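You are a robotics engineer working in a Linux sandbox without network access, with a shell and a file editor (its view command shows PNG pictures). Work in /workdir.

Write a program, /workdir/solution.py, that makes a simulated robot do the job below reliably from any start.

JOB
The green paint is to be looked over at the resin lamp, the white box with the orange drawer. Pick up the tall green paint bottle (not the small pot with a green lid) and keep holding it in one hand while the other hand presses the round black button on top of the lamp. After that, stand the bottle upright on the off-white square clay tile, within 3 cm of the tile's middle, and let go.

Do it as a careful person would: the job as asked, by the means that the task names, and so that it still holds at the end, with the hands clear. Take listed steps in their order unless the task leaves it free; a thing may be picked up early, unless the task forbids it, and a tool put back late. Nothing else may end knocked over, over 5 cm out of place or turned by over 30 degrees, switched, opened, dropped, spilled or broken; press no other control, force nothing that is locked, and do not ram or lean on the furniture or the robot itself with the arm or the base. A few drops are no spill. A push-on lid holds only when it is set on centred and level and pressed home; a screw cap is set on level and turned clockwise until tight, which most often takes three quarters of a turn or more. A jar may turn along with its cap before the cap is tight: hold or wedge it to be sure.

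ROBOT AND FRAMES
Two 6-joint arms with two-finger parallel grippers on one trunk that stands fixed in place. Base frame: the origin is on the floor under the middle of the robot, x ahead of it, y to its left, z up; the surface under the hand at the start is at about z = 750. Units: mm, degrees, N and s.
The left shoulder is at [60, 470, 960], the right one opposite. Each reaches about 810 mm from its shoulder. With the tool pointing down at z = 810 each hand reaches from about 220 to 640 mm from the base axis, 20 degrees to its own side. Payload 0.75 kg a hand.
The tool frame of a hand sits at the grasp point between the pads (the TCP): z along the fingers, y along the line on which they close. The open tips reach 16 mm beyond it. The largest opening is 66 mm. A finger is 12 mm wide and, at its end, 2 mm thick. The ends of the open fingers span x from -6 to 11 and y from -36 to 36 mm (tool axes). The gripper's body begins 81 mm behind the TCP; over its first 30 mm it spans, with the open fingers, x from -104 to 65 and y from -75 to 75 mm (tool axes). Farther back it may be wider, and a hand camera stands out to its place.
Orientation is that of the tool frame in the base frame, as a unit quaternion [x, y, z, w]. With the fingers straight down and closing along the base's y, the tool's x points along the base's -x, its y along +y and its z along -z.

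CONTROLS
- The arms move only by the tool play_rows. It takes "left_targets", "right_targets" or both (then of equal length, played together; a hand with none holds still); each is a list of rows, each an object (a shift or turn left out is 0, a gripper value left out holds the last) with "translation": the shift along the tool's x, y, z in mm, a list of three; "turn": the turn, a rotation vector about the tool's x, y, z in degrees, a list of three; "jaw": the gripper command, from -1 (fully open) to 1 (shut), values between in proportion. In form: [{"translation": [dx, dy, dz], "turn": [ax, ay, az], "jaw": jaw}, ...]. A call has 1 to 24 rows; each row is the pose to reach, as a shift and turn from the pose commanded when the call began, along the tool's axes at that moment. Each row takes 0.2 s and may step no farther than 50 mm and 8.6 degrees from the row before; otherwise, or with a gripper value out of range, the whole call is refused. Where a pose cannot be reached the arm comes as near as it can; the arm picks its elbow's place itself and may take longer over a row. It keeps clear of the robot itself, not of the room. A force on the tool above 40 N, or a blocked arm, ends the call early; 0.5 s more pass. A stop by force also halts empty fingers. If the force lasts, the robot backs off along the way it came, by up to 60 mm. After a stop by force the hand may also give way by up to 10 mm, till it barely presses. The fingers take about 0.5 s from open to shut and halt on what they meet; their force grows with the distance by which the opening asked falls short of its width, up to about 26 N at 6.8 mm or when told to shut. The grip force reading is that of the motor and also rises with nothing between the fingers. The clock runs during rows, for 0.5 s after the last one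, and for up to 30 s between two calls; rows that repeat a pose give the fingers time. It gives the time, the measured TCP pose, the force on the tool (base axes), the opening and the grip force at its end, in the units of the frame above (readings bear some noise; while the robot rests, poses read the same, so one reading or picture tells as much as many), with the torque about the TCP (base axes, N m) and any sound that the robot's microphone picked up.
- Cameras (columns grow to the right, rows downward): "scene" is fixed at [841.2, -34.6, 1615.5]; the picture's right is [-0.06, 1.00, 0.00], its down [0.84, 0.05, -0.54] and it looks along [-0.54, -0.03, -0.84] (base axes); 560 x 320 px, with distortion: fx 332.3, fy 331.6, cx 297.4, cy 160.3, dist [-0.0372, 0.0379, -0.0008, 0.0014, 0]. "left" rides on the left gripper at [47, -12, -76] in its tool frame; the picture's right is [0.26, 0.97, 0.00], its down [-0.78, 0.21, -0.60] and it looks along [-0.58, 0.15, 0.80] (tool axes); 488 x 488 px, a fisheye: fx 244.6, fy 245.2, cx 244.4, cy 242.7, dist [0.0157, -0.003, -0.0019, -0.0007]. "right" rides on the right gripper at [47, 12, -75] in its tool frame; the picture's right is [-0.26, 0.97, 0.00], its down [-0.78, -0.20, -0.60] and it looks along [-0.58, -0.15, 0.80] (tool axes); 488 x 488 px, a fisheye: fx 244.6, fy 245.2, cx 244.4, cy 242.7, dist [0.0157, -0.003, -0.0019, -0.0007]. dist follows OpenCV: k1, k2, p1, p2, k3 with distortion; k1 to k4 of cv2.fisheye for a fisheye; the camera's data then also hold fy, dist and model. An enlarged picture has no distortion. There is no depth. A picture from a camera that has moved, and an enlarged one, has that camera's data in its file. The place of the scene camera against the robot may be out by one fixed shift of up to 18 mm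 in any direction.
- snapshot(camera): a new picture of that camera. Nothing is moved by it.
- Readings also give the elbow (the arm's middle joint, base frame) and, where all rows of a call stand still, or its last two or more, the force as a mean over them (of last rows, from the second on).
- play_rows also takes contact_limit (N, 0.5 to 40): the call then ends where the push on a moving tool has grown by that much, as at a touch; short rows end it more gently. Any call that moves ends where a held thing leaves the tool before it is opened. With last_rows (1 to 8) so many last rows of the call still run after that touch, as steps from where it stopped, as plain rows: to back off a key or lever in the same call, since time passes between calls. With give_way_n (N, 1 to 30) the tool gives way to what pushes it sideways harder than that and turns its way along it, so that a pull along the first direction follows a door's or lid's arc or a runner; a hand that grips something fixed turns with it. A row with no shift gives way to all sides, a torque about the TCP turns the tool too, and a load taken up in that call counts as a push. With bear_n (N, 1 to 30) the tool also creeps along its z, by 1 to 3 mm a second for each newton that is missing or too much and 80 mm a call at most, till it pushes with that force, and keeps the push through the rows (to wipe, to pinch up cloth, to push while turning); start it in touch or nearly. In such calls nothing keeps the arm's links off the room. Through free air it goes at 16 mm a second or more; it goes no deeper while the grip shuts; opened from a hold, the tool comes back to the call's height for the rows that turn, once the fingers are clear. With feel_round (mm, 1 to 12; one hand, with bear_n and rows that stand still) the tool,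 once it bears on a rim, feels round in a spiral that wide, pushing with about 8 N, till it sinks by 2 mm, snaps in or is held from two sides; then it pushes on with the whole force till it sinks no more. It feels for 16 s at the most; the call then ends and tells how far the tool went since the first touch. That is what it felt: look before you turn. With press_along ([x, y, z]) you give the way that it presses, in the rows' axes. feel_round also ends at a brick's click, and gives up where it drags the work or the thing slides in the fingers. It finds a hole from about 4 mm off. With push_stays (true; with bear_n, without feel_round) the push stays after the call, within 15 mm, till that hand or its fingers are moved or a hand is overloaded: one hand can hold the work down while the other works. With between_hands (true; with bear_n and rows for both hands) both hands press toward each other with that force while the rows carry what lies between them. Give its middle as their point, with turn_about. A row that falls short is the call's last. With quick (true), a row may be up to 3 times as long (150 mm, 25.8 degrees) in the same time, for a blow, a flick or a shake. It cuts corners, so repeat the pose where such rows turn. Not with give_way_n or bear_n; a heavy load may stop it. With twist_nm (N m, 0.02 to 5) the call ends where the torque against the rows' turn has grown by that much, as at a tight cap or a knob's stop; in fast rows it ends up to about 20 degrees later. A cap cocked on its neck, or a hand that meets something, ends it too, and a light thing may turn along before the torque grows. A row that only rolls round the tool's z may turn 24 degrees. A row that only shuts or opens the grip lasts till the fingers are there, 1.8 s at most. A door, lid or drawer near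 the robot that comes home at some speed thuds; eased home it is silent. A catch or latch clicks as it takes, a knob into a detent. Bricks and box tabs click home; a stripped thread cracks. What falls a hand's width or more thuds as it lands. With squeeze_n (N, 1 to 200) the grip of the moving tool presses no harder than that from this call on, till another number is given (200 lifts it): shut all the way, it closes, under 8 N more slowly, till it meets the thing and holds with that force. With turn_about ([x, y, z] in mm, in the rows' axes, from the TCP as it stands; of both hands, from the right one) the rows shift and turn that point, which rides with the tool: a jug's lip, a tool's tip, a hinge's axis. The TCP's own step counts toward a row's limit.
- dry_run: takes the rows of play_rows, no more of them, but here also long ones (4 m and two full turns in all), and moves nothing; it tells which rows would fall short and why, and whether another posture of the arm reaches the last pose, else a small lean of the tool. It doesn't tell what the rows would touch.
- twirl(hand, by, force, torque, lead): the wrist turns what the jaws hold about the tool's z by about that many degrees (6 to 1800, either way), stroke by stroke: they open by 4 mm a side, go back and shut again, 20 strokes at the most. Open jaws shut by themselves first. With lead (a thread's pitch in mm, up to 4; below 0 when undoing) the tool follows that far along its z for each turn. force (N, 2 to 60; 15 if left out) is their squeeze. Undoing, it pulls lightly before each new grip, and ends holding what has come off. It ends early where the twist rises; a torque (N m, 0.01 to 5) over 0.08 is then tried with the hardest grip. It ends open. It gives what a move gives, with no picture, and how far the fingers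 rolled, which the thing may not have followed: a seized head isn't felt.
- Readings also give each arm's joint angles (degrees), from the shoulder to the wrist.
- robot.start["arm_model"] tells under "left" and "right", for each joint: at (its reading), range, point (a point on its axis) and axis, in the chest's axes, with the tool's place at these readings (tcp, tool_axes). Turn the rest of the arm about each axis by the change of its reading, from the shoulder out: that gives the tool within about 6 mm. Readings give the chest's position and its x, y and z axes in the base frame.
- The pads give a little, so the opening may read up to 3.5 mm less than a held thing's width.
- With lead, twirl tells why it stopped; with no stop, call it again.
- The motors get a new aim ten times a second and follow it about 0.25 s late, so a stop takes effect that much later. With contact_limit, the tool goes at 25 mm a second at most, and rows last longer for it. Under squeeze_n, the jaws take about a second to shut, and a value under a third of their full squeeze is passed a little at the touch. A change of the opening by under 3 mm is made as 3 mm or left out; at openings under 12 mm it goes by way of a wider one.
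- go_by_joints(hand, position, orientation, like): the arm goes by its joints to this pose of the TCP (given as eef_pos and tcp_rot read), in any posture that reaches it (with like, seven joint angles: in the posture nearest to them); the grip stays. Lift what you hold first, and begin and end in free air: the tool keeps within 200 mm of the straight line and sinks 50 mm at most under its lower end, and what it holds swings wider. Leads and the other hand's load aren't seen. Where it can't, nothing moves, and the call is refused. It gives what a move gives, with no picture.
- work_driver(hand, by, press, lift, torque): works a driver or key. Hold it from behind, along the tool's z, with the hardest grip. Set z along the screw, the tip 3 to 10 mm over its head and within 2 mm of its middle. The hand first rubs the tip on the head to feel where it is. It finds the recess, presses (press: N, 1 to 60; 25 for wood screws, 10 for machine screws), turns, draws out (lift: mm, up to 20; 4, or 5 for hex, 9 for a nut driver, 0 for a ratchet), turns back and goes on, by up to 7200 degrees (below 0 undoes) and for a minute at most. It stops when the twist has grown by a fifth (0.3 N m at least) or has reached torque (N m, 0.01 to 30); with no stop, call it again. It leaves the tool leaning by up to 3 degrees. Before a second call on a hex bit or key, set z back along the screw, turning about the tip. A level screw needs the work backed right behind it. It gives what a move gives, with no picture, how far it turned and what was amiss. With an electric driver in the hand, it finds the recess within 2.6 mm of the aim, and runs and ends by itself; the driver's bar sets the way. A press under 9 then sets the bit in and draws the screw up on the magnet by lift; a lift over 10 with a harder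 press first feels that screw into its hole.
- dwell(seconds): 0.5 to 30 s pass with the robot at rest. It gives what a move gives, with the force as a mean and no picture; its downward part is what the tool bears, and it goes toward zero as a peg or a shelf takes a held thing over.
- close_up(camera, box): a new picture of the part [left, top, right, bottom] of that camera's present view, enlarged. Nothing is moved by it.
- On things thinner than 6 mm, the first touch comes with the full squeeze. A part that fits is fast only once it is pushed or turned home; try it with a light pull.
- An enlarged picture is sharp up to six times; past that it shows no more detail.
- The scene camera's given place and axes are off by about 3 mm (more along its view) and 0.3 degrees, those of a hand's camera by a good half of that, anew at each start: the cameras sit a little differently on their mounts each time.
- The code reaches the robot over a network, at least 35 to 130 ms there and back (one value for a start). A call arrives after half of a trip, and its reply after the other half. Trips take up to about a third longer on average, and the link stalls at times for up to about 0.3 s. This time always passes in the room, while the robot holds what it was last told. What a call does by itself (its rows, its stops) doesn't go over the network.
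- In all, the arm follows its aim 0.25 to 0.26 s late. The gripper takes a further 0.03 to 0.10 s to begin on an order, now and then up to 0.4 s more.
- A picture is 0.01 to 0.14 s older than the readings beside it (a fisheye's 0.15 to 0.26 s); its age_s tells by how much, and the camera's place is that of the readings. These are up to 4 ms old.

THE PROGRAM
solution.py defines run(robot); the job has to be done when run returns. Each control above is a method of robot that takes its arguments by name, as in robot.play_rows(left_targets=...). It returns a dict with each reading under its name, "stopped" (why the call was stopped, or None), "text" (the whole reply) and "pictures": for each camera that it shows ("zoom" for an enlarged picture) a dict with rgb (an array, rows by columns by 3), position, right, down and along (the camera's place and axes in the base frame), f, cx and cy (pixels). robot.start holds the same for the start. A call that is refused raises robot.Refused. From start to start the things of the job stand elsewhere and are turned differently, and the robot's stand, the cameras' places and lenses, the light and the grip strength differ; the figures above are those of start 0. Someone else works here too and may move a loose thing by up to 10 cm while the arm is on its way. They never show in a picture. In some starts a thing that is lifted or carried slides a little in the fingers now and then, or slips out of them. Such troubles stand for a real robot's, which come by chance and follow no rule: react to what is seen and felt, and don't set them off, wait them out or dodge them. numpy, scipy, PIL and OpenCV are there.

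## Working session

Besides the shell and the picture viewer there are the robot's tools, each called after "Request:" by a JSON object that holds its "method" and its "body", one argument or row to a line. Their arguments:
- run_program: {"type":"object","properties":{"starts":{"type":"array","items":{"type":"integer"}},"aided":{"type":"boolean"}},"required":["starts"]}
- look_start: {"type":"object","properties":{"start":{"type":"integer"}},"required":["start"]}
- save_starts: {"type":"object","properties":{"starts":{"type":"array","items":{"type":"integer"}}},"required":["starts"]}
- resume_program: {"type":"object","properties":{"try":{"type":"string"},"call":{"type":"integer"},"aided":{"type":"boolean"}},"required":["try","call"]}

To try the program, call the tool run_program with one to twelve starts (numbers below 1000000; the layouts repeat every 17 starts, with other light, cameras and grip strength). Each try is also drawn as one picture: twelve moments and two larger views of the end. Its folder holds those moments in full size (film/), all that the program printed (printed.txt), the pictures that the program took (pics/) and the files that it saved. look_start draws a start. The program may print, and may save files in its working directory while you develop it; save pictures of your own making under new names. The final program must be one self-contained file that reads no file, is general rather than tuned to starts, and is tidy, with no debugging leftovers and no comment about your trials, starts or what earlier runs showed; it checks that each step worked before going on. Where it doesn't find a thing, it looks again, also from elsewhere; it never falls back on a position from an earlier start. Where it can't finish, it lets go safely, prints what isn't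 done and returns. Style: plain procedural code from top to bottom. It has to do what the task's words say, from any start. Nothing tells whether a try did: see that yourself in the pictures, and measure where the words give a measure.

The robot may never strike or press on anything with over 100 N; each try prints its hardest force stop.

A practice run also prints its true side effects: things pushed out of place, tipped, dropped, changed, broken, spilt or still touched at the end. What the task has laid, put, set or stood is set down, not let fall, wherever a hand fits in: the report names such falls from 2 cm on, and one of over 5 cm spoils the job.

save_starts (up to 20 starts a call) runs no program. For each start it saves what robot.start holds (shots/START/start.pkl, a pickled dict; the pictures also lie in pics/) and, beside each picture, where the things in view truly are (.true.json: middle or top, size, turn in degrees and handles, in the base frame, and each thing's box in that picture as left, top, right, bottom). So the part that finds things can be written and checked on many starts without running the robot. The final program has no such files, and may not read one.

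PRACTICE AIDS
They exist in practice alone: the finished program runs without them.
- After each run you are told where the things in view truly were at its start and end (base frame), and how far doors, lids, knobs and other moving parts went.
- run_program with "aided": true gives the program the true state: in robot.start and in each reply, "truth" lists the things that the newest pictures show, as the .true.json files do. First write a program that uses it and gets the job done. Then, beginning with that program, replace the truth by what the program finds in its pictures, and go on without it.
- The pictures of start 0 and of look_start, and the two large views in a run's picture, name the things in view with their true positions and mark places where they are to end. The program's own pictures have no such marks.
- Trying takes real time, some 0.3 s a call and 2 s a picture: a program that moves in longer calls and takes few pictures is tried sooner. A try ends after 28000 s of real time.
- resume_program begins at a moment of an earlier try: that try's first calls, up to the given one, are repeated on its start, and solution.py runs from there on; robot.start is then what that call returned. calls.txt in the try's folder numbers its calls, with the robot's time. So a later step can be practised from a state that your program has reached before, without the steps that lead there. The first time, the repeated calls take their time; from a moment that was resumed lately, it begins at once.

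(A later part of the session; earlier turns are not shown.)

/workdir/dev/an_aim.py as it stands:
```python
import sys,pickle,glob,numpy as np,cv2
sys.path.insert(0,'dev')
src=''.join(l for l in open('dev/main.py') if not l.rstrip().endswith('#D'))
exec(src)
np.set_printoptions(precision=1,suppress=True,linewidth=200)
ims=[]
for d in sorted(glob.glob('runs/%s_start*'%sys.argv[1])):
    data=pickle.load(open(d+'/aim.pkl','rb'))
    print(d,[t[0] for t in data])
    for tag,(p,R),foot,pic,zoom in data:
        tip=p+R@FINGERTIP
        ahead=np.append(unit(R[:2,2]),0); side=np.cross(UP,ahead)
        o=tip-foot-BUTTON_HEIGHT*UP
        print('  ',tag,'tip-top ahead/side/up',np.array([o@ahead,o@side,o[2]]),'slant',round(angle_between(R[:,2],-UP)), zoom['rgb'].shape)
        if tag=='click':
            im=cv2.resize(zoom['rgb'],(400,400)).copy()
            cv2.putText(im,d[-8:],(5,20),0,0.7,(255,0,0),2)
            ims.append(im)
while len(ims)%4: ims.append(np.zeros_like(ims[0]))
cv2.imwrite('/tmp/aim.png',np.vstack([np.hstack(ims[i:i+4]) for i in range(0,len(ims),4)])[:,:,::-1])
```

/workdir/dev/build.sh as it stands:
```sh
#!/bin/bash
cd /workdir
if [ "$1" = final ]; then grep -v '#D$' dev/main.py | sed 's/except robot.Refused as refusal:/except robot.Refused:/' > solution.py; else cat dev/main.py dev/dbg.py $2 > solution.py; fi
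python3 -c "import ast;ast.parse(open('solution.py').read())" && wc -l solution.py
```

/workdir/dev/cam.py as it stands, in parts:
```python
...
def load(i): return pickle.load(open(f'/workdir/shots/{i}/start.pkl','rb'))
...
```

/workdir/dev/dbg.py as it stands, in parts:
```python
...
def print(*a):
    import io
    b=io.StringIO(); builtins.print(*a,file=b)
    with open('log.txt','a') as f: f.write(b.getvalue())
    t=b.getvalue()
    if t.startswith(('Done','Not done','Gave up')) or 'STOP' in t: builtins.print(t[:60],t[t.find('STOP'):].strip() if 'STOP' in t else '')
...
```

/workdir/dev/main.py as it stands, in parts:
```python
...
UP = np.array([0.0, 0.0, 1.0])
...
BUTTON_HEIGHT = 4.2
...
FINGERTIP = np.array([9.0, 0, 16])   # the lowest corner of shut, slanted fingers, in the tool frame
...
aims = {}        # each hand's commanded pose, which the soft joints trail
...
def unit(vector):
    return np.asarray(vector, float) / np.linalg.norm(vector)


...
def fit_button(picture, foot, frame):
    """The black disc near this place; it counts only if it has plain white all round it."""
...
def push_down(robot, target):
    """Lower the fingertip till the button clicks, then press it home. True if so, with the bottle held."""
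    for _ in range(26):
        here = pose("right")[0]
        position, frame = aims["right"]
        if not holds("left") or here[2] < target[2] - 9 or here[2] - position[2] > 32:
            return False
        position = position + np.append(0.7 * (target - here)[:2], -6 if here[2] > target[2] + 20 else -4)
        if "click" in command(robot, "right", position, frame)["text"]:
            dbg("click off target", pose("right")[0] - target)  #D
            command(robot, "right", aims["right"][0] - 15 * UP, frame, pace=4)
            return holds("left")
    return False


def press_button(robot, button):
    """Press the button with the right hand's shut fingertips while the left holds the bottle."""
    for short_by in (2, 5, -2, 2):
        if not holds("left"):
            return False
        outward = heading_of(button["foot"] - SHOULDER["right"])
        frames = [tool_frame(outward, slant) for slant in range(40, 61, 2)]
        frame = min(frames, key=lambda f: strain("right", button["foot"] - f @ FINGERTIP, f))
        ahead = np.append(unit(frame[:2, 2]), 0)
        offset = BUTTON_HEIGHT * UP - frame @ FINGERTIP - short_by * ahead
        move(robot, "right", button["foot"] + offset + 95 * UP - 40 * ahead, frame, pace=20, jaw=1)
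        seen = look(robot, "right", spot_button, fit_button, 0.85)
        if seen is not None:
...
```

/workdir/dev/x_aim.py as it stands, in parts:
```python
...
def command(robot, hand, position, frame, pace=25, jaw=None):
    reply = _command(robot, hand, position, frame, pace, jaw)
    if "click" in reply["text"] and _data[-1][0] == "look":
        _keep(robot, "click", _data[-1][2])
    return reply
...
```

View /tmp/aim.png

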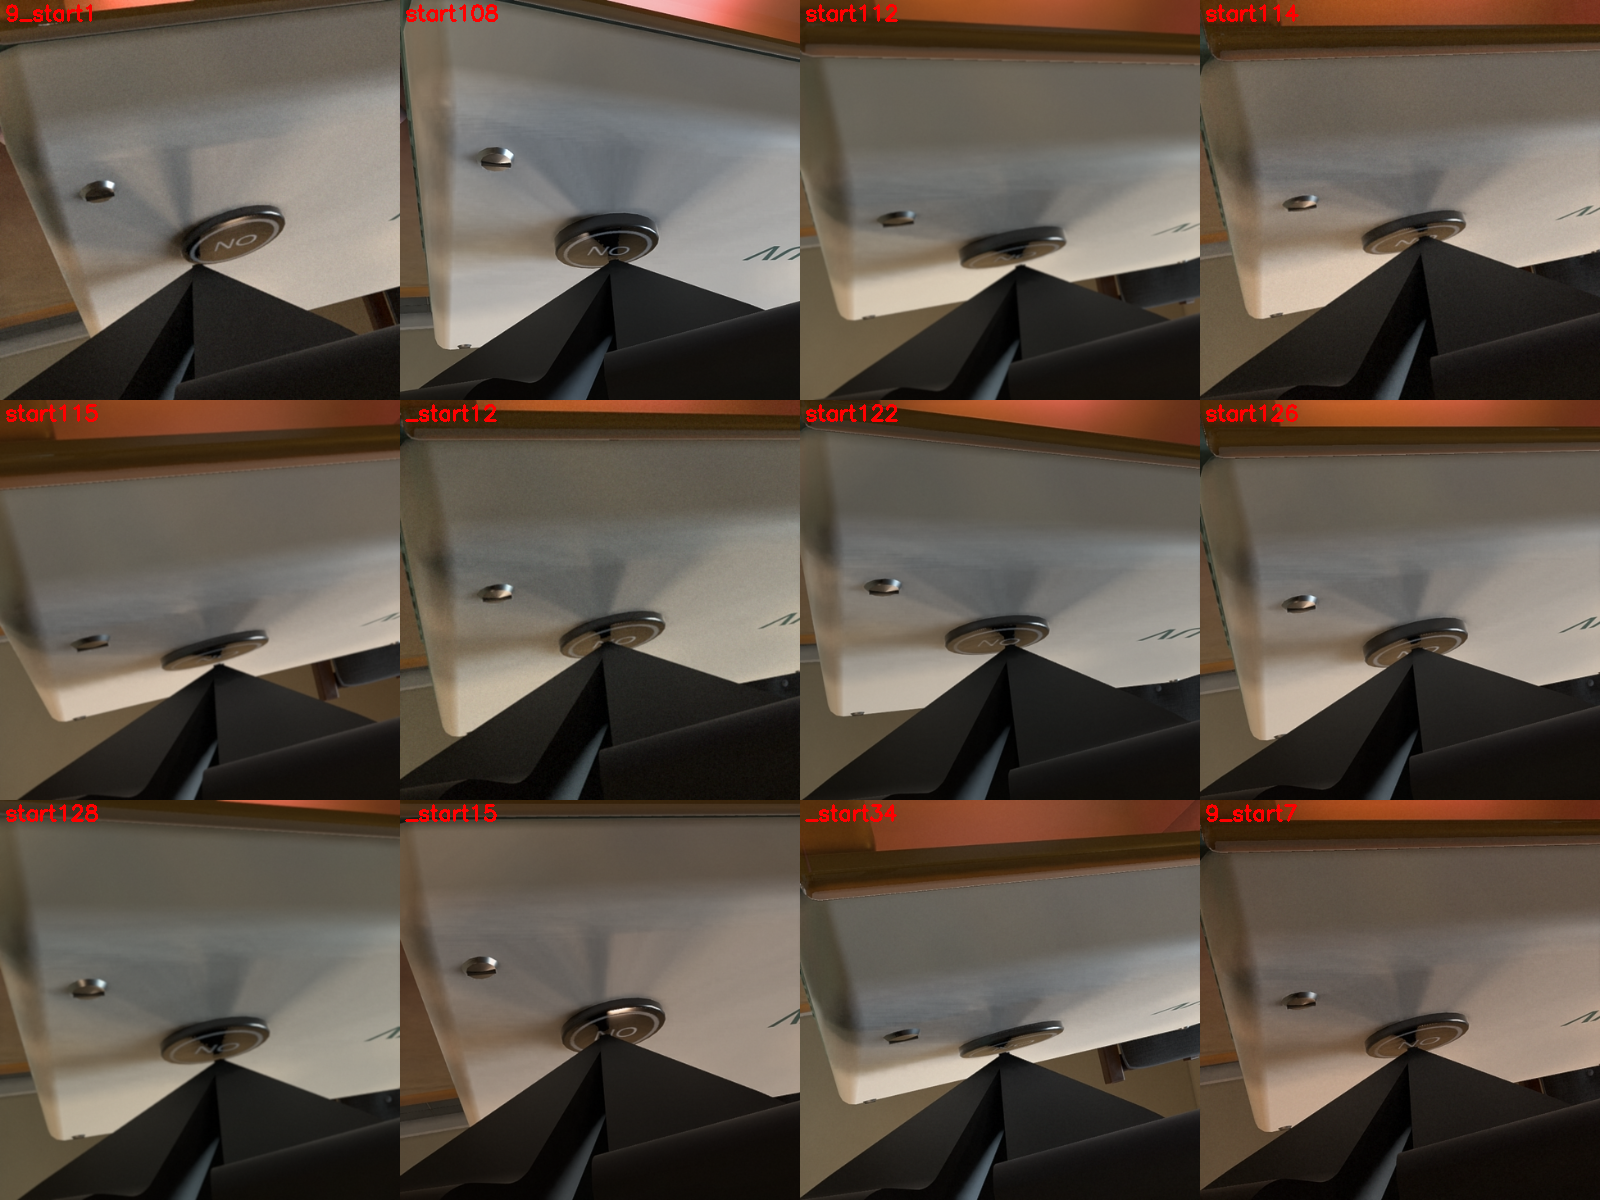

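```bash
cd /workdir && export OMP_NUM_THREADS=1 && cat > dev/an_aim2.py <<'EOF'
import sys,pickle,glob,numpy as np,cv2
src=''.join(l for l in open('dev/main.py') if not l.rstrip().endswith('#D'))
exec(src)
np.set_printoptions(precision=1,suppress=True,linewidth=200)
eye={1:7,108:5,112:10,114:-1,115:10,12:2,122:5,126:-1,128:9,15:2,34:10,7:5}
ims=[]
for d in sorted(glob.glob('runs/%s_start*'%sys.argv[1])):
    data=pickle.load(open(d+'/aim.pkl','rb'))
    n=int(d.split('start')[1])
    _,(pc,Rc),footc,picc,zoomc=data[-1]
    tip=pc+Rc@FINGERTIP
    ahead=np.append(unit(Rc[:2,2]),0); side=np.cross(UP,ahead)
    out=[]
    for tag,(p,R),foot,pic,zoom in data:
        for P in (pic,zoom):
            s=fit_button(P,foot,np.eye(3))
            o=tip-s['foot']-BUTTON_HEIGHT*UP
            out.append('%s %.2f'%(np.array([o@ahead,o@side,o[2]]),s['score']))
        if tag=='look' and p is data[1][1][0]:
            im=cv2.resize(zoom['rgb'],(400,400)).copy(); ims.append(im)
    print(n,'eye',eye.get(n),' | '.join(out[:4]))
while len(ims)%4: ims.append(np.zeros_like(ims[0]))
cv2.imwrite('/tmp/aim.png',np.vstack([np.hstack(ims[i:i+4]) for i in range(0,len(ims),4)])[:,:,::-1])
EOF
python3 dev/an_aim2.py 019
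```

```text
1 eye 7 [-0.5  0.5  0.7] 0.94 | [-3.   0.3  2.2] 0.95 | [-0.8  0.2  1.4] 0.92 | [-0.7  0.2  1. ] 0.92
108 eye 5 [ 1.8 -0.8  2.9] 0.95 | [-0.  -0.6  4. ] 0.95 | [-3.5  0.2  5.4] 0.94 | [-2. -0.  4.] 0.95
112 eye 10 [-3.3 -0.2  5.2] 0.94 | [ 0.3 -1.   2.7] 0.94 | [-0.3  0.1  2.8] 0.93 | [ 4.5 -0.6  0.8] 0.95
114 eye -1 [-4.7  2.2 -0.5] 0.94 | [-3.7  1.8 -1.5] 0.95 | [-2.7  1.6 -1.4] 0.94 | [-2.9  1.4 -1.5] 0.96
115 eye 10 [5.3 1.  1.9] 0.92 | [3.  1.2 3. ] 0.93 | [-1.1  0.8  3.1] 0.91 | [4.1 0.6 0.8] 0.92
12 eye 2 [-3.2  1.1  1.7] 0.95 | [-2.1  0.7  0.8] 0.95 | [-2.8  0.7  1.6] 0.94 | [-2.6  0.6  1.4] 0.95
122 eye 5 [-2.4  0.2 -3.9] 0.95 | [-1.9 -0.  -4.7] 0.95 | [-0.8  0.4 -3.5] 0.95 | [-4.2  0.6 -1.9] 0.94
126 eye -1 [-5.5  1.1  5. ] 0.92 | [-4.5  0.7  4.1] 0.94 | [-4.7  0.8  3.2] 0.93 | [-0.2  0.6  0.6] 0.93
128 eye 9 [ 1.8 -0.4 -0.5] 0.96 | [ 2.1 -0.6 -1.3] 0.95 | [ 3.8 -1.2 -0.9] 0.96 | [ 3.2 -1.  -0.7] 0.94
15 eye 2 [-3.2  1.6 -1.1] 0.95 | [-2.4  1.2 -2.1] 0.96 | [-3.2  1.2 -1.3] 0.95 | [-1.3  1.  -2.9] 0.96
34 eye 10 [-2.7  1.3  0.8] 0.94 | [-1.7  1.1  0.1] 0.95 | [-3.2  0.4  0.5] 0.93 | [ 0.3  0.1 -1.1] 0.92
7 eye 5 [-3.5  0.9  3.9] 0.92 | [-3.4  0.6  3.4] 0.95 | [-2.8  0.9  1.9] 0.92 | [-1.9  0.6  1.3] 0.95
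```

```bash
cd /workdir && python3 - <<'EOF'
s=open('dev/main.py').read()
s=s.replace("for short_by in (2, 5, -2, 2):","for short_by in (7, 2, 12, 7):")
s=s.replace('''command(robot, "right", aims["right"][0] - 15 * UP, frame, pace=4)''','''command(robot, "right", aims["right"][0] - 16 * UP - 4 * frame[:, 2], frame, pace=4)''')
s=s.replace('''    """Press the button with the right hand's shut fingertips while the left holds the bottle."""''','''    """Press the button with the right hand's shut fingertips while the left holds the bottle.

    The camera sees the button at a flat angle, so its distance is the least sure: each try aims anew.
    """''')
open('dev/main.py','w').write(s)
EOF
dev/build.sh dbg dev/x_aim.py
```

```text
916 solution.py
```

Request:
{"method": "run_program", "body": {
  "starts": [1,7,12,15,34,108,112,114,115,122,126,128]
}}

```text
start 1: the program ran to its end; ended at 27 s after 28 calls; force stops 0; side effects: none; picture: runs/020_start1/film.png
truly, at the start (base frame, mm): acrylic paint bottle middle [287.0, -180.0, 799.0], turned 161.0 degrees; resin lamp button middle [685.0, -180.0, 843.0], slid to -0.0 (shut 0.0, open 2.0); dry clay tile middle [405.0, 31.0, 754.0], turned 52.0 degrees; lid middle [287.0, -180.0, 846.0], turned 161.0 degrees; clay roller crank middle [616.0, -493.0, 874.0], turned to 0.0 degrees (shut 0.0, open 360.0); clay disc middle [511.0, 20.0, 754.0], turned -90.0 degrees; clay disc middle [510.0, 90.0, 754.0], turned -90.0 degrees; back roller middle [644.0, -445.0, 855.0], turned to 0.0 degrees (shut 0.0, open 360.0); rinsing cup middle [575.0, -28.0, 788.0], turned -90.0 degrees; pink polymer clay slab middle [510.0, -270.0, 754.0], turned -84.0 degrees; yellow clay ball middle [616.0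, 50.0, 763.0]; sponge middle [635.0, -265.0, 766.0]; green paint pot lid middle [699.0, 69.0, 779.0], turned -90.0 degrees; green paint pot middle [699.0, 69.0, 765.0], turned -90.0 degrees; red paint pot lid middle [688.0, 192.0, 779.0], turned -90.0 degrees; resin pot lid middle [722.0, 9.0, 779.0], turned -90.0 degrees
truly, at the end (base frame, mm): acrylic paint bottle middle [287.0, -180.0, 799.0], turned 161.0 degrees; resin lamp button middle [686.0, -180.0, 843.0], slid to -0.0 (shut 0.0, open 2.0); dry clay tile middle [405.0, 31.0, 754.0], turned 52.0 degrees; resin lamp middle [721.0, -130.0, 795.0], turned -90.0 degrees; resin lamp drawer middle [684.0, -130.0, 774.0], slid to 0.0 (shut 0.0, open 100.0); sponge middle [635.0, -265.0, 766.0]; resin lamp cord middle [805.0, -323.0, 780.0]; rinsing cup middle [575.0, -28.0, 788.0], turned -90.0 degrees; pink polymer clay slab middle [510.0, -270.0, 754.0], turned -84.0 degrees; resin pot lid middle [722.0, 9.0, 779.0], turned -90.0 degrees; resin pot middle [722.0, 9.0, 765.0], turned -90.0 degrees; back roller middle [644.0, -445.0, 855.0], turned to 0.0 degrees (shut 0.0, open 360.0); yellow clay ball middle [616.0, 50.0, 763.0]; green paint pot lid middle [699.0, 69.0, 779.0], turned -90.0 degrees; green paint pot middle [699.0, 69.0, 765.0], turned -90.0 degrees; clay roller crank middle [616.0, -493.0, 874.0], turned to 0.0 degrees (shut 0.0, open 360.0)
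truly, parts that move: resin lamp button slides from 0 (shut) to 2 (open) mm: -0 at the start, -0 to 1.5 on the way, -0 at the end; clay roller crank turns from 0 (shut) to 360 (open) degrees: 0 at the start, 0 to 0 on the way, 0 at the end; back roller turns from 0 (shut) to 360 (open) degrees: 0 at the start, 0 to 0 on the way, 0 at the end; pink booklet cover turns from 0 (shut) to 178 (open) degrees: -0 at the start, -0 to -0 on the way, -0 at the end; resin lamp drawer slides from 0 (shut) to 100 (open) mm: 0 at the start, 0 to 0 on the way, 0 at the end

start 7: the program ran to its end; ended at 31 s after 28 calls; force stops 0; side effects: none; picture: runs/020_start7/film.png
truly, at the start (base frame, mm): acrylic paint bottle middle [417.0, 25.0, 799.0], turned -4.0 degrees; resin lamp button middle [685.0, -130.0, 843.0], slid to -0.0 (shut 0.0, open 2.0); dry clay tile middle [309.0, 113.0, 754.0], turned 77.0 degrees; lid middle [417.0, 25.0, 846.0], turned -4.0 degrees; clay disc middle [510.0, 140.0, 754.0], turned -90.0 degrees; clay disc middle [511.0, 70.0, 754.0], turned -90.0 degrees; pink polymer clay slab middle [510.0, -220.0, 754.0], turned -84.0 degrees; rinsing cup middle [575.0, 22.0, 788.0], turned -90.0 degrees; yellow clay ball middle [616.0, 100.0, 763.0]
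truly, at the end (base frame, mm): acrylic paint bottle middle [417.0, 25.0, 799.0], turned -4.0 degrees; resin lamp button middle [685.0, -130.0, 843.0], slid to -0.0 (shut 0.0, open 2.0); dry clay tile middle [309.0, 113.0, 754.0], turned 77.0 degrees; resin lamp middle [720.0, -80.0, 795.0], turned -90.0 degrees; resin lamp drawer middle [683.0, -80.0, 774.0], slid to 0.0 (shut 0.0, open 100.0); sponge middle [635.0, -215.0, 766.0]; resin lamp cord middle [805.0, -273.0, 780.0]; rinsing cup middle [575.0, 22.0, 788.0], turned -90.0 degrees; resin pot lid middle [722.0, 59.0, 779.0], turned -90.0 degrees; pink polymer clay slab middle [510.0, -220.0, 754.0], turned -84.0 degrees; resin pot middle [722.0, 59.0, 765.0], turned -90.0 degrees; back roller middle [644.0, -395.0, 855.0], turned to 0.0 degrees (shut 0.0, open 360.0); yellow clay ball middle [616.0, 100.0, 763.0]; green paint pot lid middle [699.0, 119.0, 779.0], turned -90.0 degrees; green paint pot middle [699.0, 119.0, 765.0], turned -90.0 degrees; clay disc middle [511.0, 70.0, 754.0], turned -90.0 degrees
truly, parts that move: resin lamp button slides from 0 (shut) to 2 (open) mm: -0 at the start, -0 to 1.5 on the way, -0 at the end; pink booklet cover turns from 0 (shut) to 178 (open) degrees: -0 at the start, -0 to -0 on the way, -0 at the end; clay roller crank turns from 0 (shut) to 360 (open) degrees: 0 at the start, 0 to 0 on the way, 0 at the end; back roller turns from 0 (shut) to 360 (open) degrees: 0 at the start, 0 to 0 on the way, 0 at the end; resin lamp drawer slides from 0 (shut) to 100 (open) mm: 0 at the start, 0 to 0 on the way, 0 at the end

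start 12: the program ran to its end; ended at 28 s after 28 calls; force stops 0; side effects: none; picture: runs/020_start12/film.png
truly, at the start (base frame, mm): acrylic paint bottle middle [314.0, -155.0, 799.0], turned 43.0 degrees; resin lamp button middle [685.0, -130.0, 843.0], slid to -0.0 (shut 0.0, open 2.0); dry clay tile middle [310.0, -26.0, 754.0], turned 18.0 degrees; lid middle [314.0, -155.0, 846.0], turned 43.0 degrees; clay disc middle [511.0, 70.0, 754.0], turned -90.0 degrees; rinsing cup middle [575.0, 22.0, 788.0], turned -90.0 degrees; clay disc middle [510.0, 140.0, 754.0], turned -90.0 degrees; yellow clay ball middle [616.0, 100.0, 763.0]; pink polymer clay slab middle [510.0, -220.0, 754.0], turned -84.0 degrees; clay roller crank middle [616.0, -443.0, 874.0], turned to 0.0 degrees (shut 0.0, open 360.0); back roller middle [644.0, -395.0, 855.0], turned to 0.0 degrees (shut 0.0, open 360.0); resin lamp drawer middle [683.0, -80.0, 774.0], slid to 0.0 (shut 0.0, open 100.0); green paint pot lid middle [699.0, 119.0, 779.0], turned -90.0 degrees; green paint pot middle [699.0, 119.0, 765.0], turned -90.0 degrees; resin pot lid middle [722.0, 59.0, 779.0], turned -90.0 degrees; resin lamp middle [720.0, -80.0, 795.0], turned -90.0 degrees
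truly, at the end (base frame, mm): acrylic paint bottle middle [314.0, -155.0, 799.0], turned 43.0 degrees; resin lamp button middle [685.0, -130.0, 843.0], slid to -0.0 (shut 0.0, open 2.0); dry clay tile middle [310.0, -26.0, 754.0], turned 18.0 degrees; resin lamp middle [720.0, -80.0, 795.0], turned -90.0 degrees; resin lamp drawer middle [683.0, -80.0, 774.0], slid to 0.0 (shut 0.0, open 100.0); sponge middle [635.0, -215.0, 766.0]; resin lamp cord middle [805.0, -273.0, 780.0]; rinsing cup middle [575.0, 22.0, 788.0], turned -90.0 degrees; resin pot lid middle [722.0, 59.0, 779.0], turned -90.0 degrees; pink polymer clay slab middle [510.0, -220.0, 754.0], turned -84.0 degrees; resin pot middle [722.0, 59.0, 765.0], turned -90.0 degrees; back roller middle [644.0, -395.0, 855.0], turned to 0.0 degrees (shut 0.0, open 360.0); yellow clay ball middle [616.0, 100.0, 763.0]; green paint pot lid middle [699.0, 119.0, 779.0], turned -90.0 degrees; green paint pot middle [699.0, 119.0, 765.0], turned -90.0 degrees; clay disc middle [511.0, 70.0, 754.0], turned -90.0 degrees
truly, parts that move: resin lamp button slides from 0 (shut) to 2 (open) mm: -0 at the start, -0 to 1.5 on the way, -0 at the end; clay roller crank turns from 0 (shut) to 360 (open) degrees: 0 at the start, 0 to 0 on the way, 0 at the end; back roller turns from 0 (shut) to 360 (open) degrees: 0 at the start, 0 to 0 on the way, 0 at the end; resin lamp drawer slides from 0 (shut) to 100 (open) mm: 0 at the start, 0 to 0 on the way, 0 at the end; pink booklet cover turns from 0 (shut) to 178 (open) degrees: -0 at the start, -0 to -0 on the way, -0 at the end

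start 15: the program ran to its end; ended at 28 s after 28 calls; force stops 0; side effects: none; picture: runs/020_start15/film.png
truly, at the start (base frame, mm): acrylic paint bottle middle [340.0, -193.0, 799.0], turned -14.0 degrees; resin lamp button middle [685.0, -180.0, 843.0], slid to -0.0 (shut 0.0, open 2.0); dry clay tile middle [239.0, -75.0, 754.0], turned 126.0 degrees; lid middle [340.0, -193.0, 846.0], turned -14.0 degrees; clay roller crank middle [616.0, -493.0, 874.0], turned to 0.0 degrees (shut 0.0, open 360.0); back roller middle [644.0, -445.0, 855.0], turned to 0.0 degrees (shut 0.0, open 360.0); pink polymer clay slab middle [510.0, -270.0, 754.0], turned -84.0 degrees; clay disc middle [511.0, 20.0, 754.0], turned -90.0 degrees; clay disc middle [510.0, 90.0, 754.0], turned -90.0 degrees; rinsing cup middle [575.0, -28.0, 788.0], turned -90.0 degrees; sponge middle [635.0, -265.0, 766.0]; yellow clay ball middle [616.0, 50.0, 763.0]
truly, at the end (base frame, mm): acrylic paint bottle middle [340.0, -193.0, 799.0], turned -14.0 degrees; resin lamp button middle [685.0, -180.0, 843.0], slid to -0.0 (shut 0.0, open 2.0); dry clay tile middle [239.0, -75.0, 754.0], turned 126.0 degrees; resin lamp middle [720.0, -130.0, 795.0], turned -90.0 degrees; resin lamp drawer middle [683.0, -130.0, 774.0], slid to 0.0 (shut 0.0, open 100.0); sponge middle [635.0, -265.0, 766.0]; resin lamp cord middle [805.0, -323.0, 780.0]; rinsing cup middle [575.0, -28.0, 788.0], turned -90.0 degrees; resin pot lid middle [722.0, 9.0, 779.0], turned -90.0 degrees; pink polymer clay slab middle [510.0, -270.0, 754.0], turned -84.0 degrees; resin pot middle [722.0, 9.0, 765.0], turned -90.0 degrees; back roller middle [644.0, -445.0, 855.0], turned to 0.0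 degrees (shut 0.0, open 360.0); yellow clay ball middle [616.0, 50.0, 763.0]; green paint pot lid middle [699.0, 69.0, 779.0], turned -90.0 degrees; green paint pot middle [699.0, 69.0, 765.0], turned -90.0 degrees; clay disc middle [511.0, 20.0, 754.0], turned -90.0 degrees
truly, parts that move: resin lamp button slides from 0 (shut) to 2 (open) mm: -0 at the start, -0 to 1.5 on the way, -0 at the end; clay roller crank turns from 0 (shut) to 360 (open) degrees: 0 at the start, 0 to 0 on the way, 0 at the end; back roller turns from 0 (shut) to 360 (open) degrees: 0 at the start, 0 to 0 on the way, 0 at the end; pink booklet cover turns from 0 (shut) to 178 (open) degrees: -0 at the start, -0 to -0 on the way, -0 at the end; resin lamp drawer slides from 0 (shut) to 100 (open) mm: 0 at the start, 0 to 0 on the way, 0 at the end

start 34: the program ran to its end; ended at 30 s after 29 calls; force stops 0; side effects: none; picture: runs/020_start34/film.png
truly, at the start (base frame, mm): acrylic paint bottle middle [287.0, -163.0, 799.0], turned -135.0 degrees; resin lamp button middle [685.0, -130.0, 843.0], slid to -0.0 (shut 0.0, open 2.0); dry clay tile middle [395.0, 61.0, 754.0], turned -158.0 degrees; lid middle [287.0, -163.0, 846.0], turned -135.0 degrees; clay roller crank middle [616.0, -443.0, 874.0], turned to 0.0 degrees (shut 0.0, open 360.0); clay disc middle [511.0, 70.0, 754.0], turned -90.0 degrees; back roller middle [644.0, -395.0, 855.0], turned to 0.0 degrees (shut 0.0, open 360.0); clay disc middle [510.0, 140.0, 754.0], turned -90.0 degrees; pink polymer clay slab middle [510.0, -220.0, 754.0], turned -84.0 degrees; rinsing cup middle [575.0, 22.0, 788.0], turned -90.0 degrees
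truly, at the end (base frame, mm): acrylic paint bottle middle [287.0, -163.0, 799.0], turned -135.0 degrees; resin lamp button middle [685.0, -130.0, 843.0], slid to -0.0 (shut 0.0, open 2.0); dry clay tile middle [395.0, 61.0, 754.0], turned -158.0 degrees; resin lamp middle [720.0, -80.0, 795.0], turned -90.0 degrees; resin lamp drawer middle [683.0, -80.0, 774.0], slid to 0.0 (shut 0.0, open 100.0); sponge middle [635.0, -215.0, 766.0]; rinsing cup middle [575.0, 22.0, 788.0], turned -90.0 degrees; resin lamp cord middle [805.0, -273.0, 780.0]; resin pot lid middle [722.0, 59.0, 779.0], turned -90.0 degrees; resin pot middle [722.0, 59.0, 765.0], turned -90.0 degrees; pink polymer clay slab middle [510.0, -220.0, 754.0], turned -84.0 degrees; back roller middle [644.0, -395.0, 855.0], turned to 0.0 degrees (shut 0.0, open 360.0); yellow clay ball middle [616.0, 100.0, 763.0]; green paint pot lid middle [699.0, 119.0, 779.0], turned -90.0 degrees; green paint pot middle [699.0, 119.0, 765.0], turned -90.0 degrees; clay disc middle [511.0, 70.0, 754.0], turned -90.0 degrees
truly, parts that move: resin lamp button slides from 0 (shut) to 2 (open) mm: -0 at the start, -0 to 1.5 on the way, -0 at the end; clay roller crank turns from 0 (shut) to 360 (open) degrees: 0 at the start, 0 to 0 on the way, 0 at the end; back roller turns from 0 (shut) to 360 (open) degrees: 0 at the start, 0 to 0 on the way, 0 at the end; pink booklet cover turns from 0 (shut) to 178 (open) degrees: -0 at the start, -0 to -0 on the way, -0 at the end; resin lamp drawer slides from 0 (shut) to 100 (open) mm: 0 at the start, 0 to 0 on the way, 0 at the end

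start 108: the program ran to its end; ended at 26 s after 26 calls; force stops 0; side effects: none; picture: runs/020_start108/film.png
truly, at the start (base frame, mm): acrylic paint bottle middle [361.0, -162.0, 799.0], turned -8.0 degrees; resin lamp button middle [635.0, -130.0, 843.0], slid to -0.0 (shut 0.0, open 2.0); dry clay tile middle [279.0, -69.0, 754.0], turned -128.0 degrees; lid middle [361.0, -162.0, 846.0], turned -8.0 degrees; clay roller crank middle [566.0, -443.0, 874.0], turned to 0.0 degrees (shut 0.0, open 360.0); clay disc middle [461.0, 71.0, 754.0], turned -90.0 degrees; rinsing cup middle [525.0, 22.0, 788.0], turned -90.0 degrees; back roller middle [594.0, -395.0, 855.0], turned to 0.0 degrees (shut 0.0, open 360.0); clay disc middle [460.0, 141.0, 754.0], turned -90.0 degrees; pink polymer clay slab middle [460.0, -220.0, 754.0], turned -84.0 degrees; yellow clay ball middle [566.0, 100.0, 763.0]; sponge middle [585.0, -215.0, 766.0]; resin lamp drawer middle [633.0, -80.0, 774.0], slid to 0.0 (shut 0.0, open 100.0); resin lamp middle [670.0, -80.0, 795.0], turned -90.0 degrees; green paint pot lid middle [649.0, 119.0, 779.0], turned -90.0 degrees; resin pot lid middle [672.0, 59.0, 779.0], turned -90.0 degrees
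truly, at the end (base frame, mm): acrylic paint bottle middle [361.0, -162.0, 799.0], turned -8.0 degrees; resin lamp button middle [635.0, -130.0, 843.0], slid to -0.0 (shut 0.0, open 2.0); dry clay tile middle [279.0, -69.0, 754.0], turned -128.0 degrees; resin lamp middle [670.0, -80.0, 795.0], turned -90.0 degrees; resin lamp drawer middle [633.0, -80.0, 774.0], slid to 0.0 (shut 0.0, open 100.0); sponge middle [585.0, -215.0, 766.0]; rinsing cup middle [525.0, 22.0, 788.0], turned -90.0 degrees; resin lamp cord middle [755.0, -273.0, 780.0]; resin pot lid middle [672.0, 59.0, 779.0], turned -90.0 degrees; resin pot middle [672.0, 59.0, 765.0], turned -90.0 degrees; pink polymer clay slab middle [460.0, -220.0, 754.0], turned -84.0 degrees; back roller middle [594.0, -395.0, 855.0], turned to 0.0 degrees (shut 0.0, open 360.0); green paint pot lid middle [649.0, 119.0, 779.0], turned -90.0 degrees; yellow clay ball middle [566.0, 100.0, 763.0]; lid middle [361.0, -162.0, 846.0], turned -8.0 degrees; green paint pot middle [649.0, 119.0, 765.0], turned -90.0 degrees
truly, parts that move: resin lamp button slides from 0 (shut) to 2 (open) mm: -0 at the start, -0 to 1.5 on the way, -0 at the end; clay roller crank turns from 0 (shut) to 360 (open) degrees: 0 at the start, 0 to 0 on the way, 0 at the end; back roller turns from 0 (shut) to 360 (open) degrees: 0 at the start, 0 to 0 on the way, 0 at the end; resin lamp drawer slides from 0 (shut) to 100 (open) mm: 0 at the start, 0 to 0 on the way, 0 at the end; pink booklet cover turns from 0 (shut) to 178 (open) degrees: -0 at the start, -0 to -0 on the way, -0 at the end

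start 112: the program ran to its end; ended at 26 s after 27 calls; force stops 0; side effects: none; picture: runs/020_start112/film.png
truly, at the start (base frame, mm): acrylic paint bottle middle [328.0, -152.0, 799.0], turned 150.0 degrees; resin lamp button middle [685.0, -130.0, 843.0], slid to -0.0 (shut 0.0, open 2.0); dry clay tile middle [350.0, -9.0, 754.0], turned -177.0 degrees; lid middle [328.0, -152.0, 846.0], turned 150.0 degrees; clay disc middle [511.0, 71.0, 754.0], turned -90.0 degrees; rinsing cup middle [575.0, 22.0, 788.0], turned -90.0 degrees; clay disc middle [510.0, 141.0, 754.0], turned -90.0 degrees; clay roller crank middle [616.0, -443.0, 874.0], turned to 0.0 degrees (shut 0.0, open 360.0); yellow clay ball middle [616.0, 100.0, 763.0]; pink polymer clay slab middle [510.0, -220.0, 754.0], turned -84.0 degrees; resin lamp drawer middle [683.0, -80.0, 774.0], slid to 0.0 (shut 0.0, open 100.0); green paint pot lid middle [699.0, 119.0, 779.0], turned -90.0 degrees; green paint pot middle [699.0, 119.0, 765.0], turned -90.0 degrees; resin pot lid middle [722.0, 59.0, 779.0], turned -90.0 degrees; resin lamp middle [720.0, -80.0, 795.0], turned -90.0 degrees; sponge middle [635.0, -215.0, 766.0]
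truly, at the end (base frame, mm): acrylic paint bottle middle [328.0, -152.0, 799.0], turned 150.0 degrees; resin lamp button middle [685.0, -130.0, 843.0], slid to -0.0 (shut 0.0, open 2.0); dry clay tile middle [350.0, -9.0, 754.0], turned -177.0 degrees; resin lamp middle [720.0, -80.0, 795.0], turned -90.0 degrees; resin lamp drawer middle [683.0, -80.0, 774.0], slid to 0.0 (shut 0.0, open 100.0); sponge middle [635.0, -215.0, 766.0]; resin lamp cord middle [805.0, -273.0, 780.0]; rinsing cup middle [575.0, 22.0, 788.0], turned -90.0 degrees; resin pot lid middle [722.0, 59.0, 779.0], turned -90.0 degrees; resin pot middle [722.0, 59.0, 765.0], turned -90.0 degrees; pink polymer clay slab middle [510.0, -220.0, 754.0], turned -84.0 degrees; back roller middle [644.0, -395.0, 855.0], turned to 0.0 degrees (shut 0.0, open 360.0); green paint pot lid middle [699.0, 119.0, 779.0], turned -90.0 degrees; yellow clay ball middle [616.0, 100.0, 763.0]; green paint pot middle [699.0, 119.0, 765.0], turned -90.0 degrees; clay disc middle [511.0, 71.0, 754.0], turned -90.0 degrees
truly, parts that move: resin lamp button slides from 0 (shut) to 2 (open) mm: -0 at the start, -0 to 1.5 on the way, -0 at the end; clay roller crank turns from 0 (shut) to 360 (open) degrees: 0 at the start, 0 to 0 on the way, 0 at the end; resin lamp drawer slides from 0 (shut) to 100 (open) mm: 0 at the start, 0 to 0 on the way, 0 at the end; pink booklet cover turns from 0 (shut) to 178 (open) degrees: -0 at the start, -0 to -0 on the way, -0 at the end; back roller turns from 0 (shut) to 360 (open) degrees: 0 at the start, 0 to 0 on the way, 0 at the end

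start 114: the program ran to its end; ended at 27 s after 28 calls; force stops 0; side effects: none; picture: runs/020_start114/film.png
truly, at the start (base frame, mm): acrylic paint bottle middle [314.0, -155.0, 799.0], turned 43.0 degrees; resin lamp button middle [685.0, -130.0, 843.0], slid to -0.0 (shut 0.0, open 2.0); dry clay tile middle [310.0, -26.0, 754.0], turned 18.0 degrees; lid middle [314.0, -155.0, 846.0], turned 43.0 degrees; clay disc middle [511.0, 71.0, 754.0], turned -90.0 degrees; clay disc middle [510.0, 141.0, 754.0], turned -90.0 degrees; rinsing cup middle [575.0, 22.0, 788.0], turned -90.0 degrees; yellow clay ball middle [616.0, 100.0, 763.0]; clay roller crank middle [616.0, -443.0, 874.0], turned to 0.0 degrees (shut 0.0, open 360.0); pink polymer clay slab middle [510.0, -220.0, 754.0], turned -84.0 degrees; back roller middle [644.0, -395.0, 855.0], turned to 0.0 degrees (shut 0.0, open 360.0); green paint pot lid middle [699.0, 119.0, 779.0], turned -90.0 degrees; green paint pot middle [699.0, 119.0, 765.0], turned -90.0 degrees; resin lamp drawer middle [683.0, -80.0, 774.0], slid to 0.0 (shut 0.0, open 100.0); resin pot lid middle [722.0, 59.0, 779.0], turned -90.0 degrees; red paint pot lid middle [688.0, 242.0, 779.0], turned -90.0 degrees
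truly, at the end (base frame, mm): acrylic paint bottle middle [314.0, -155.0, 799.0], turned 43.0 degrees; resin lamp button middle [685.0, -130.0, 843.0], slid to -0.0 (shut 0.0, open 2.0); dry clay tile middle [310.0, -26.0, 754.0], turned 18.0 degrees; resin lamp middle [720.0, -80.0, 795.0], turned -90.0 degrees; resin lamp drawer middle [683.0, -80.0, 774.0], slid to 0.0 (shut 0.0, open 100.0); sponge middle [635.0, -215.0, 766.0]; rinsing cup middle [575.0, 22.0, 788.0], turned -90.0 degrees; resin lamp cord middle [805.0, -273.0, 780.0]; resin pot lid middle [722.0, 59.0, 779.0], turned -90.0 degrees; pink polymer clay slab middle [510.0, -220.0, 754.0], turned -84.0 degrees; resin pot middle [722.0, 59.0, 765.0], turned -90.0 degrees; back roller middle [644.0, -395.0, 855.0], turned to 0.0 degrees (shut 0.0, open 360.0); yellow clay ball middle [616.0, 100.0, 763.0]; green paint pot lid middle [699.0, 119.0, 779.0], turned -90.0 degrees; green paint pot middle [699.0, 119.0, 765.0], turned -90.0 degrees; clay disc middle [511.0, 71.0, 754.0], turned -90.0 degrees
truly, parts that move: resin lamp button slides from 0 (shut) to 2 (open) mm: -0 at the start, -0 to 1.5 on the way, -0 at the end; clay roller crank turns from 0 (shut) to 360 (open) degrees: 0 at the start, 0 to 0 on the way, 0 at the end; back roller turns from 0 (shut) to 360 (open) degrees: 0 at the start, 0 to 0 on the way, 0 at the end; resin lamp drawer slides from 0 (shut) to 100 (open) mm: 0 at the start, 0 to 0 on the way, 0 at the end; pink booklet cover turns from 0 (shut) to 178 (open) degrees: -0 at the start, -0 to -0 on the way, -0 at the end

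start 115: the program ran to its end; ended at 24 s after 24 calls; force stops 0; side effects: none; picture: runs/020_start115/film.png
truly, at the start (base frame, mm): acrylic paint bottle middle [351.0, -139.0, 799.0], turned -93.0 degrees; resin lamp button middle [685.0, -130.0, 843.0], slid to -0.0 (shut 0.0, open 2.0); dry clay tile middle [241.0, 25.0, 754.0], turned -22.0 degrees; lid middle [351.0, -139.0, 846.0], turned -93.0 degrees; clay roller crank middle [616.0, -443.0, 874.0], turned to 0.0 degrees (shut 0.0, open 360.0); clay disc middle [511.0, 71.0, 754.0], turned -90.0 degrees; back roller middle [644.0, -395.0, 855.0], turned to 0.0 degrees (shut 0.0, open 360.0); clay disc middle [510.0, 141.0, 754.0], turned -90.0 degrees; pink polymer clay slab middle [510.0, -220.0, 754.0], turned -84.0 degrees; rinsing cup middle [575.0, 22.0, 788.0], turned -90.0 degrees; yellow clay ball middle [616.0, 100.0, 763.0]; sponge middle [635.0, -215.0, 766.0]; green paint pot lid middle [699.0, 119.0, 779.0], turned -90.0 degrees; resin lamp drawer middle [683.0, -80.0, 774.0], slid to 0.0 (shut 0.0, open 100.0); green paint pot middle [699.0, 119.0, 765.0], turned -90.0 degrees; resin pot lid middle [722.0, 59.0, 779.0], turned -90.0 degrees
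truly, at the end (base frame, mm): acrylic paint bottle middle [351.0, -139.0, 799.0], turned -93.0 degrees; resin lamp button middle [685.0, -130.0, 843.0], slid to -0.0 (shut 0.0, open 2.0); dry clay tile middle [241.0, 25.0, 754.0], turned -22.0 degrees; resin lamp middle [720.0, -80.0, 795.0], turned -90.0 degrees; resin lamp drawer middle [683.0, -80.0, 774.0], slid to 0.0 (shut 0.0, open 100.0); sponge middle [635.0, -215.0, 766.0]; resin lamp cord middle [805.0, -273.0, 780.0]; rinsing cup middle [575.0, 22.0, 788.0], turned -90.0 degrees; resin pot lid middle [722.0, 59.0, 779.0], turned -90.0 degrees; resin pot middle [722.0, 59.0, 765.0], turned -90.0 degrees; pink polymer clay slab middle [510.0, -220.0, 754.0], turned -84.0 degrees; back roller middle [644.0, -395.0, 855.0], turned to 0.0 degrees (shut 0.0, open 360.0); green paint pot lid middle [699.0, 119.0, 779.0], turned -90.0 degrees; yellow clay ball middle [616.0, 100.0, 763.0]; green paint pot middle [699.0, 119.0, 765.0], turned -90.0 degrees; clay disc middle [511.0, 71.0, 754.0], turned -90.0 degrees
truly, parts that move: resin lamp button slides from 0 (shut) to 2 (open) mm: -0 at the start, -0 to 1.5 on the way, -0 at the end; clay roller crank turns from 0 (shut) to 360 (open) degrees: 0 at the start, 0 to 0 on the way, 0 at the end; back roller turns from 0 (shut) to 360 (open) degrees: 0 at the start, 0 to 0 on the way, 0 at the end; resin lamp drawer slides from 0 (shut) to 100 (open) mm: 0 at the start, 0 to 0 on the way, 0 at the end; pink booklet cover turns from 0 (shut) to 178 (open) degrees: -0 at the start, -0 to -0 on the way, -0 at the end

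start 122: the program ran to its end; ended at 29 s after 29 calls; force stops 0; side effects: none; picture: runs/020_start122/film.png
truly, at the start (base frame, mm): acrylic paint bottle middle [376.0, -130.0, 799.0], turned 0.0 degrees; resin lamp button middle [685.0, -130.0, 843.0], slid to -0.0 (shut 0.0, open 2.0); dry clay tile middle [394.0, 61.0, 754.0], turned -36.0 degrees; lid middle [376.0, -130.0, 846.0], turned 0.0 degrees; clay disc middle [511.0, 71.0, 754.0], turned -90.0 degrees; clay disc middle [510.0, 141.0, 754.0], turned -90.0 degrees; rinsing cup middle [575.0, 22.0, 788.0], turned -90.0 degrees; yellow clay ball middle [616.0, 100.0, 763.0]; pink polymer clay slab middle [510.0, -220.0, 754.0], turned -84.0 degrees; green paint pot lid middle [699.0, 119.0, 779.0], turned -90.0 degrees; green paint pot middle [699.0, 119.0, 765.0], turned -90.0 degrees; red paint pot lid middle [688.0, 242.0, 779.0], turned -90.0 degrees; resin pot lid middle [722.0, 59.0, 779.0], turned -90.0 degrees; resin lamp drawer middle [683.0, -80.0, 774.0], slid to 0.0 (shut 0.0, open 100.0); red paint pot middle [688.0, 242.0, 765.0], turned -90.0 degrees; resin pot middle [722.0, 59.0, 765.0], turned -90.0 degrees
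truly, at the end (base frame, mm): acrylic paint bottle middle [376.0, -130.0, 799.0], turned 0.0 degrees; resin lamp button middle [685.0, -130.0, 843.0], slid to -0.0 (shut 0.0, open 2.0); dry clay tile middle [394.0, 61.0, 754.0], turned -36.0 degrees; resin lamp middle [720.0, -80.0, 795.0], turned -90.0 degrees; resin lamp drawer middle [683.0, -80.0, 774.0], slid to 0.0 (shut 0.0, open 100.0); sponge middle [635.0, -215.0, 766.0]; rinsing cup middle [575.0, 22.0, 788.0], turned -90.0 degrees; resin lamp cord middle [805.0, -273.0, 780.0]; resin pot lid middle [722.0, 59.0, 779.0], turned -90.0 degrees; pink polymer clay slab middle [510.0, -220.0, 754.0], turned -84.0 degrees; resin pot middle [722.0, 59.0, 765.0], turned -90.0 degrees; back roller middle [644.0, -395.0, 855.0], turned to 0.0 degrees (shut 0.0, open 360.0); yellow clay ball middle [616.0, 100.0, 763.0]; green paint pot lid middle [699.0, 119.0, 779.0], turned -90.0 degrees; green paint pot middle [699.0, 119.0, 765.0], turned -90.0 degrees; clay disc middle [511.0, 71.0, 754.0], turned -90.0 degrees
truly, parts that move: resin lamp button slides from 0 (shut) to 2 (open) mm: -0 at the start, -0 to 1.5 on the way, -0 at the end; resin lamp drawer slides from 0 (shut) to 100 (open) mm: 0 at the start, 0 to 0 on the way, 0 at the end; pink booklet cover turns from 0 (shut) to 178 (open) degrees: -0 at the start, -0 to -0 on the way, -0 at the end; clay roller crank turns from 0 (shut) to 360 (open) degrees: 0 at the start, 0 to 0 on the way, 0 at the end; back roller turns from 0 (shut) to 360 (open) degrees: 0 at the start, 0 to 0 on the way, 0 at the end

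start 126: the program ran to its end; ended at 27 s after 26 calls; force stops 0; side effects: none; picture: runs/020_start126/film.png
truly, at the start (base frame, mm): acrylic paint bottle middle [417.0, 25.0, 799.0], turned -4.0 degrees; resin lamp button middle [685.0, -130.0, 843.0], slid to -0.0 (shut 0.0, open 2.0); dry clay tile middle [309.0, 113.0, 754.0], turned 77.0 degrees; lid middle [417.0, 25.0, 846.0], turned -4.0 degrees; pink polymer clay slab middle [510.0, -220.0, 754.0], turned -84.0 degrees; clay disc middle [510.0, 140.0, 754.0], turned -90.0 degrees; rinsing cup middle [575.0, 22.0, 788.0], turned -90.0 degrees; sponge middle [635.0, -215.0, 766.0]; clay disc middle [511.0, 70.0, 754.0], turned -90.0 degrees; back roller middle [644.0, -395.0, 855.0], turned to 0.0 degrees (shut 0.0, open 360.0); clay roller crank middle [616.0, -443.0, 874.0], turned to 0.0 degrees (shut 0.0, open 360.0); resin lamp drawer middle [683.0, -80.0, 774.0], slid to 0.0 (shut 0.0, open 100.0); yellow clay ball middle [616.0, 100.0, 763.0]; resin lamp middle [720.0, -80.0, 795.0], turned -90.0 degrees; ribbed modelling tool middle [562.0, 423.0, 754.0], turned -160.0 degrees; red paint pot lid middle [688.0, 242.0, 779.0], turned -90.0 degrees
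truly, at the end (base frame, mm): acrylic paint bottle middle [417.0, 25.0, 799.0], turned -4.0 degrees; resin lamp button middle [685.0, -130.0, 843.0], slid to -0.0 (shut 0.0, open 2.0); dry clay tile middle [309.0, 113.0, 754.0], turned 77.0 degrees; resin lamp middle [720.0, -80.0, 795.0], turned -90.0 degrees; resin lamp drawer middle [683.0, -80.0, 774.0], slid to 0.0 (shut 0.0, open 100.0); sponge middle [635.0, -215.0, 766.0]; rinsing cup middle [575.0, 22.0, 788.0], turned -90.0 degrees; resin lamp cord middle [805.0, -273.0, 780.0]; resin pot lid middle [722.0, 59.0, 779.0], turned -90.0 degrees; pink polymer clay slab middle [510.0, -220.0, 754.0], turned -84.0 degrees; resin pot middle [722.0, 59.0, 765.0], turned -90.0 degrees; back roller middle [644.0, -395.0, 855.0], turned to 0.0 degrees (shut 0.0, open 360.0); yellow clay ball middle [616.0, 100.0, 763.0]; green paint pot lid middle [699.0, 119.0, 779.0], turned -90.0 degrees; green paint pot middle [699.0, 119.0, 765.0], turned -90.0 degrees; clay disc middle [511.0, 70.0, 754.0], turned -90.0 degrees
truly, parts that move: resin lamp button slides from 0 (shut) to 2 (open) mm: -0 at the start, -0 to 1.5 on the way, -0 at the end; back roller turns from 0 (shut) to 360 (open) degrees: 0 at the start, 0 to 0 on the way, 0 at the end; clay roller crank turns from 0 (shut) to 360 (open) degrees: 0 at the start, 0 to 0 on the way, 0 at the end; resin lamp drawer slides from 0 (shut) to 100 (open) mm: 0 at the start, 0 to 0 on the way, 0 at the end; pink booklet cover turns from 0 (shut) to 178 (open) degrees: -0 at the start, -0 to -0 on the way, -0 at the end

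start 128: the program ran to its end; ended at 30 s after 28 calls; force stops 0; side effects: none; picture: runs/020_start128/film.png
truly, at the start (base frame, mm): acrylic paint bottle middle [306.0, -25.0, 799.0], turned 126.0 degrees; resin lamp button middle [685.0, -130.0, 843.0], slid to -0.0 (shut 0.0, open 2.0); dry clay tile middle [252.0, 74.0, 754.0], turned 63.0 degrees; lid middle [306.0, -25.0, 846.0], turned 126.0 degrees; clay disc middle [511.0, 71.0, 754.0], turned -90.0 degrees; clay disc middle [510.0, 141.0, 754.0], turned -90.0 degrees; rinsing cup middle [575.0, 22.0, 788.0], turned -90.0 degrees; yellow clay ball middle [616.0, 100.0, 763.0]; pink polymer clay slab middle [510.0, -220.0, 754.0], turned -84.0 degrees; green paint pot lid middle [699.0, 119.0, 779.0], turned -90.0 degrees; green paint pot middle [699.0, 119.0, 765.0], turned -90.0 degrees; red paint pot lid middle [688.0, 242.0, 779.0], turned -90.0 degrees; resin pot lid middle [722.0, 59.0, 779.0], turned -90.0 degrees; red paint pot middle [688.0, 242.0, 765.0], turned -90.0 degrees; resin lamp drawer middle [683.0, -80.0, 774.0], slid to 0.0 (shut 0.0, open 100.0); resin pot middle [722.0, 59.0, 765.0], turned -90.0 degrees
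truly, at the end (base frame, mm): acrylic paint bottle middle [306.0, -25.0, 799.0], turned 126.0 degrees; resin lamp button middle [685.0, -130.0, 843.0], slid to -0.0 (shut 0.0, open 2.0); dry clay tile middle [252.0, 74.0, 754.0], turned 63.0 degrees; resin lamp middle [720.0, -80.0, 795.0], turned -90.0 degrees; resin lamp drawer middle [683.0, -80.0, 774.0], slid to 0.0 (shut 0.0, open 100.0); sponge middle [635.0, -215.0, 766.0]; rinsing cup middle [575.0, 22.0, 788.0], turned -90.0 degrees; resin lamp cord middle [805.0, -273.0, 780.0]; resin pot lid middle [722.0, 59.0, 779.0], turned -90.0 degrees; pink polymer clay slab middle [510.0, -220.0, 754.0], turned -84.0 degrees; resin pot middle [722.0, 59.0, 765.0], turned -90.0 degrees; back roller middle [644.0, -395.0, 855.0], turned to 0.0 degrees (shut 0.0, open 360.0); yellow clay ball middle [616.0, 100.0, 763.0]; green paint pot lid middle [699.0, 119.0, 779.0], turned -90.0 degrees; green paint pot middle [699.0, 119.0, 765.0], turned -90.0 degrees; clay disc middle [511.0, 71.0, 754.0], turned -90.0 degrees
truly, parts that move: resin lamp button slides from 0 (shut) to 2 (open) mm: -0 at the start, -0 to 1.5 on the way, -0 at the end; resin lamp drawer slides from 0 (shut) to 100 (open) mm: 0 at the start, 0 to 0 on the way, 0 at the end; pink booklet cover turns from 0 (shut) to 178 (open) degrees: -0 at the start, -0 to -0 on the way, -0 at the end; clay roller crank turns from 0 (shut) to 360 (open) degrees: 0 at the start, 0 to 0 on the way, 0 at the end; back roller turns from 0 (shut) to 360 (open) degrees: 0 at the start, 0 to 0 on the way, 0 at the end
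```

```bash
cd /workdir && export OMP_NUM_THREADS=1 && python3 dev/an_aim.py 020 | grep -c click; dev/build.sh final
```

```text
24
836 solution.py
```

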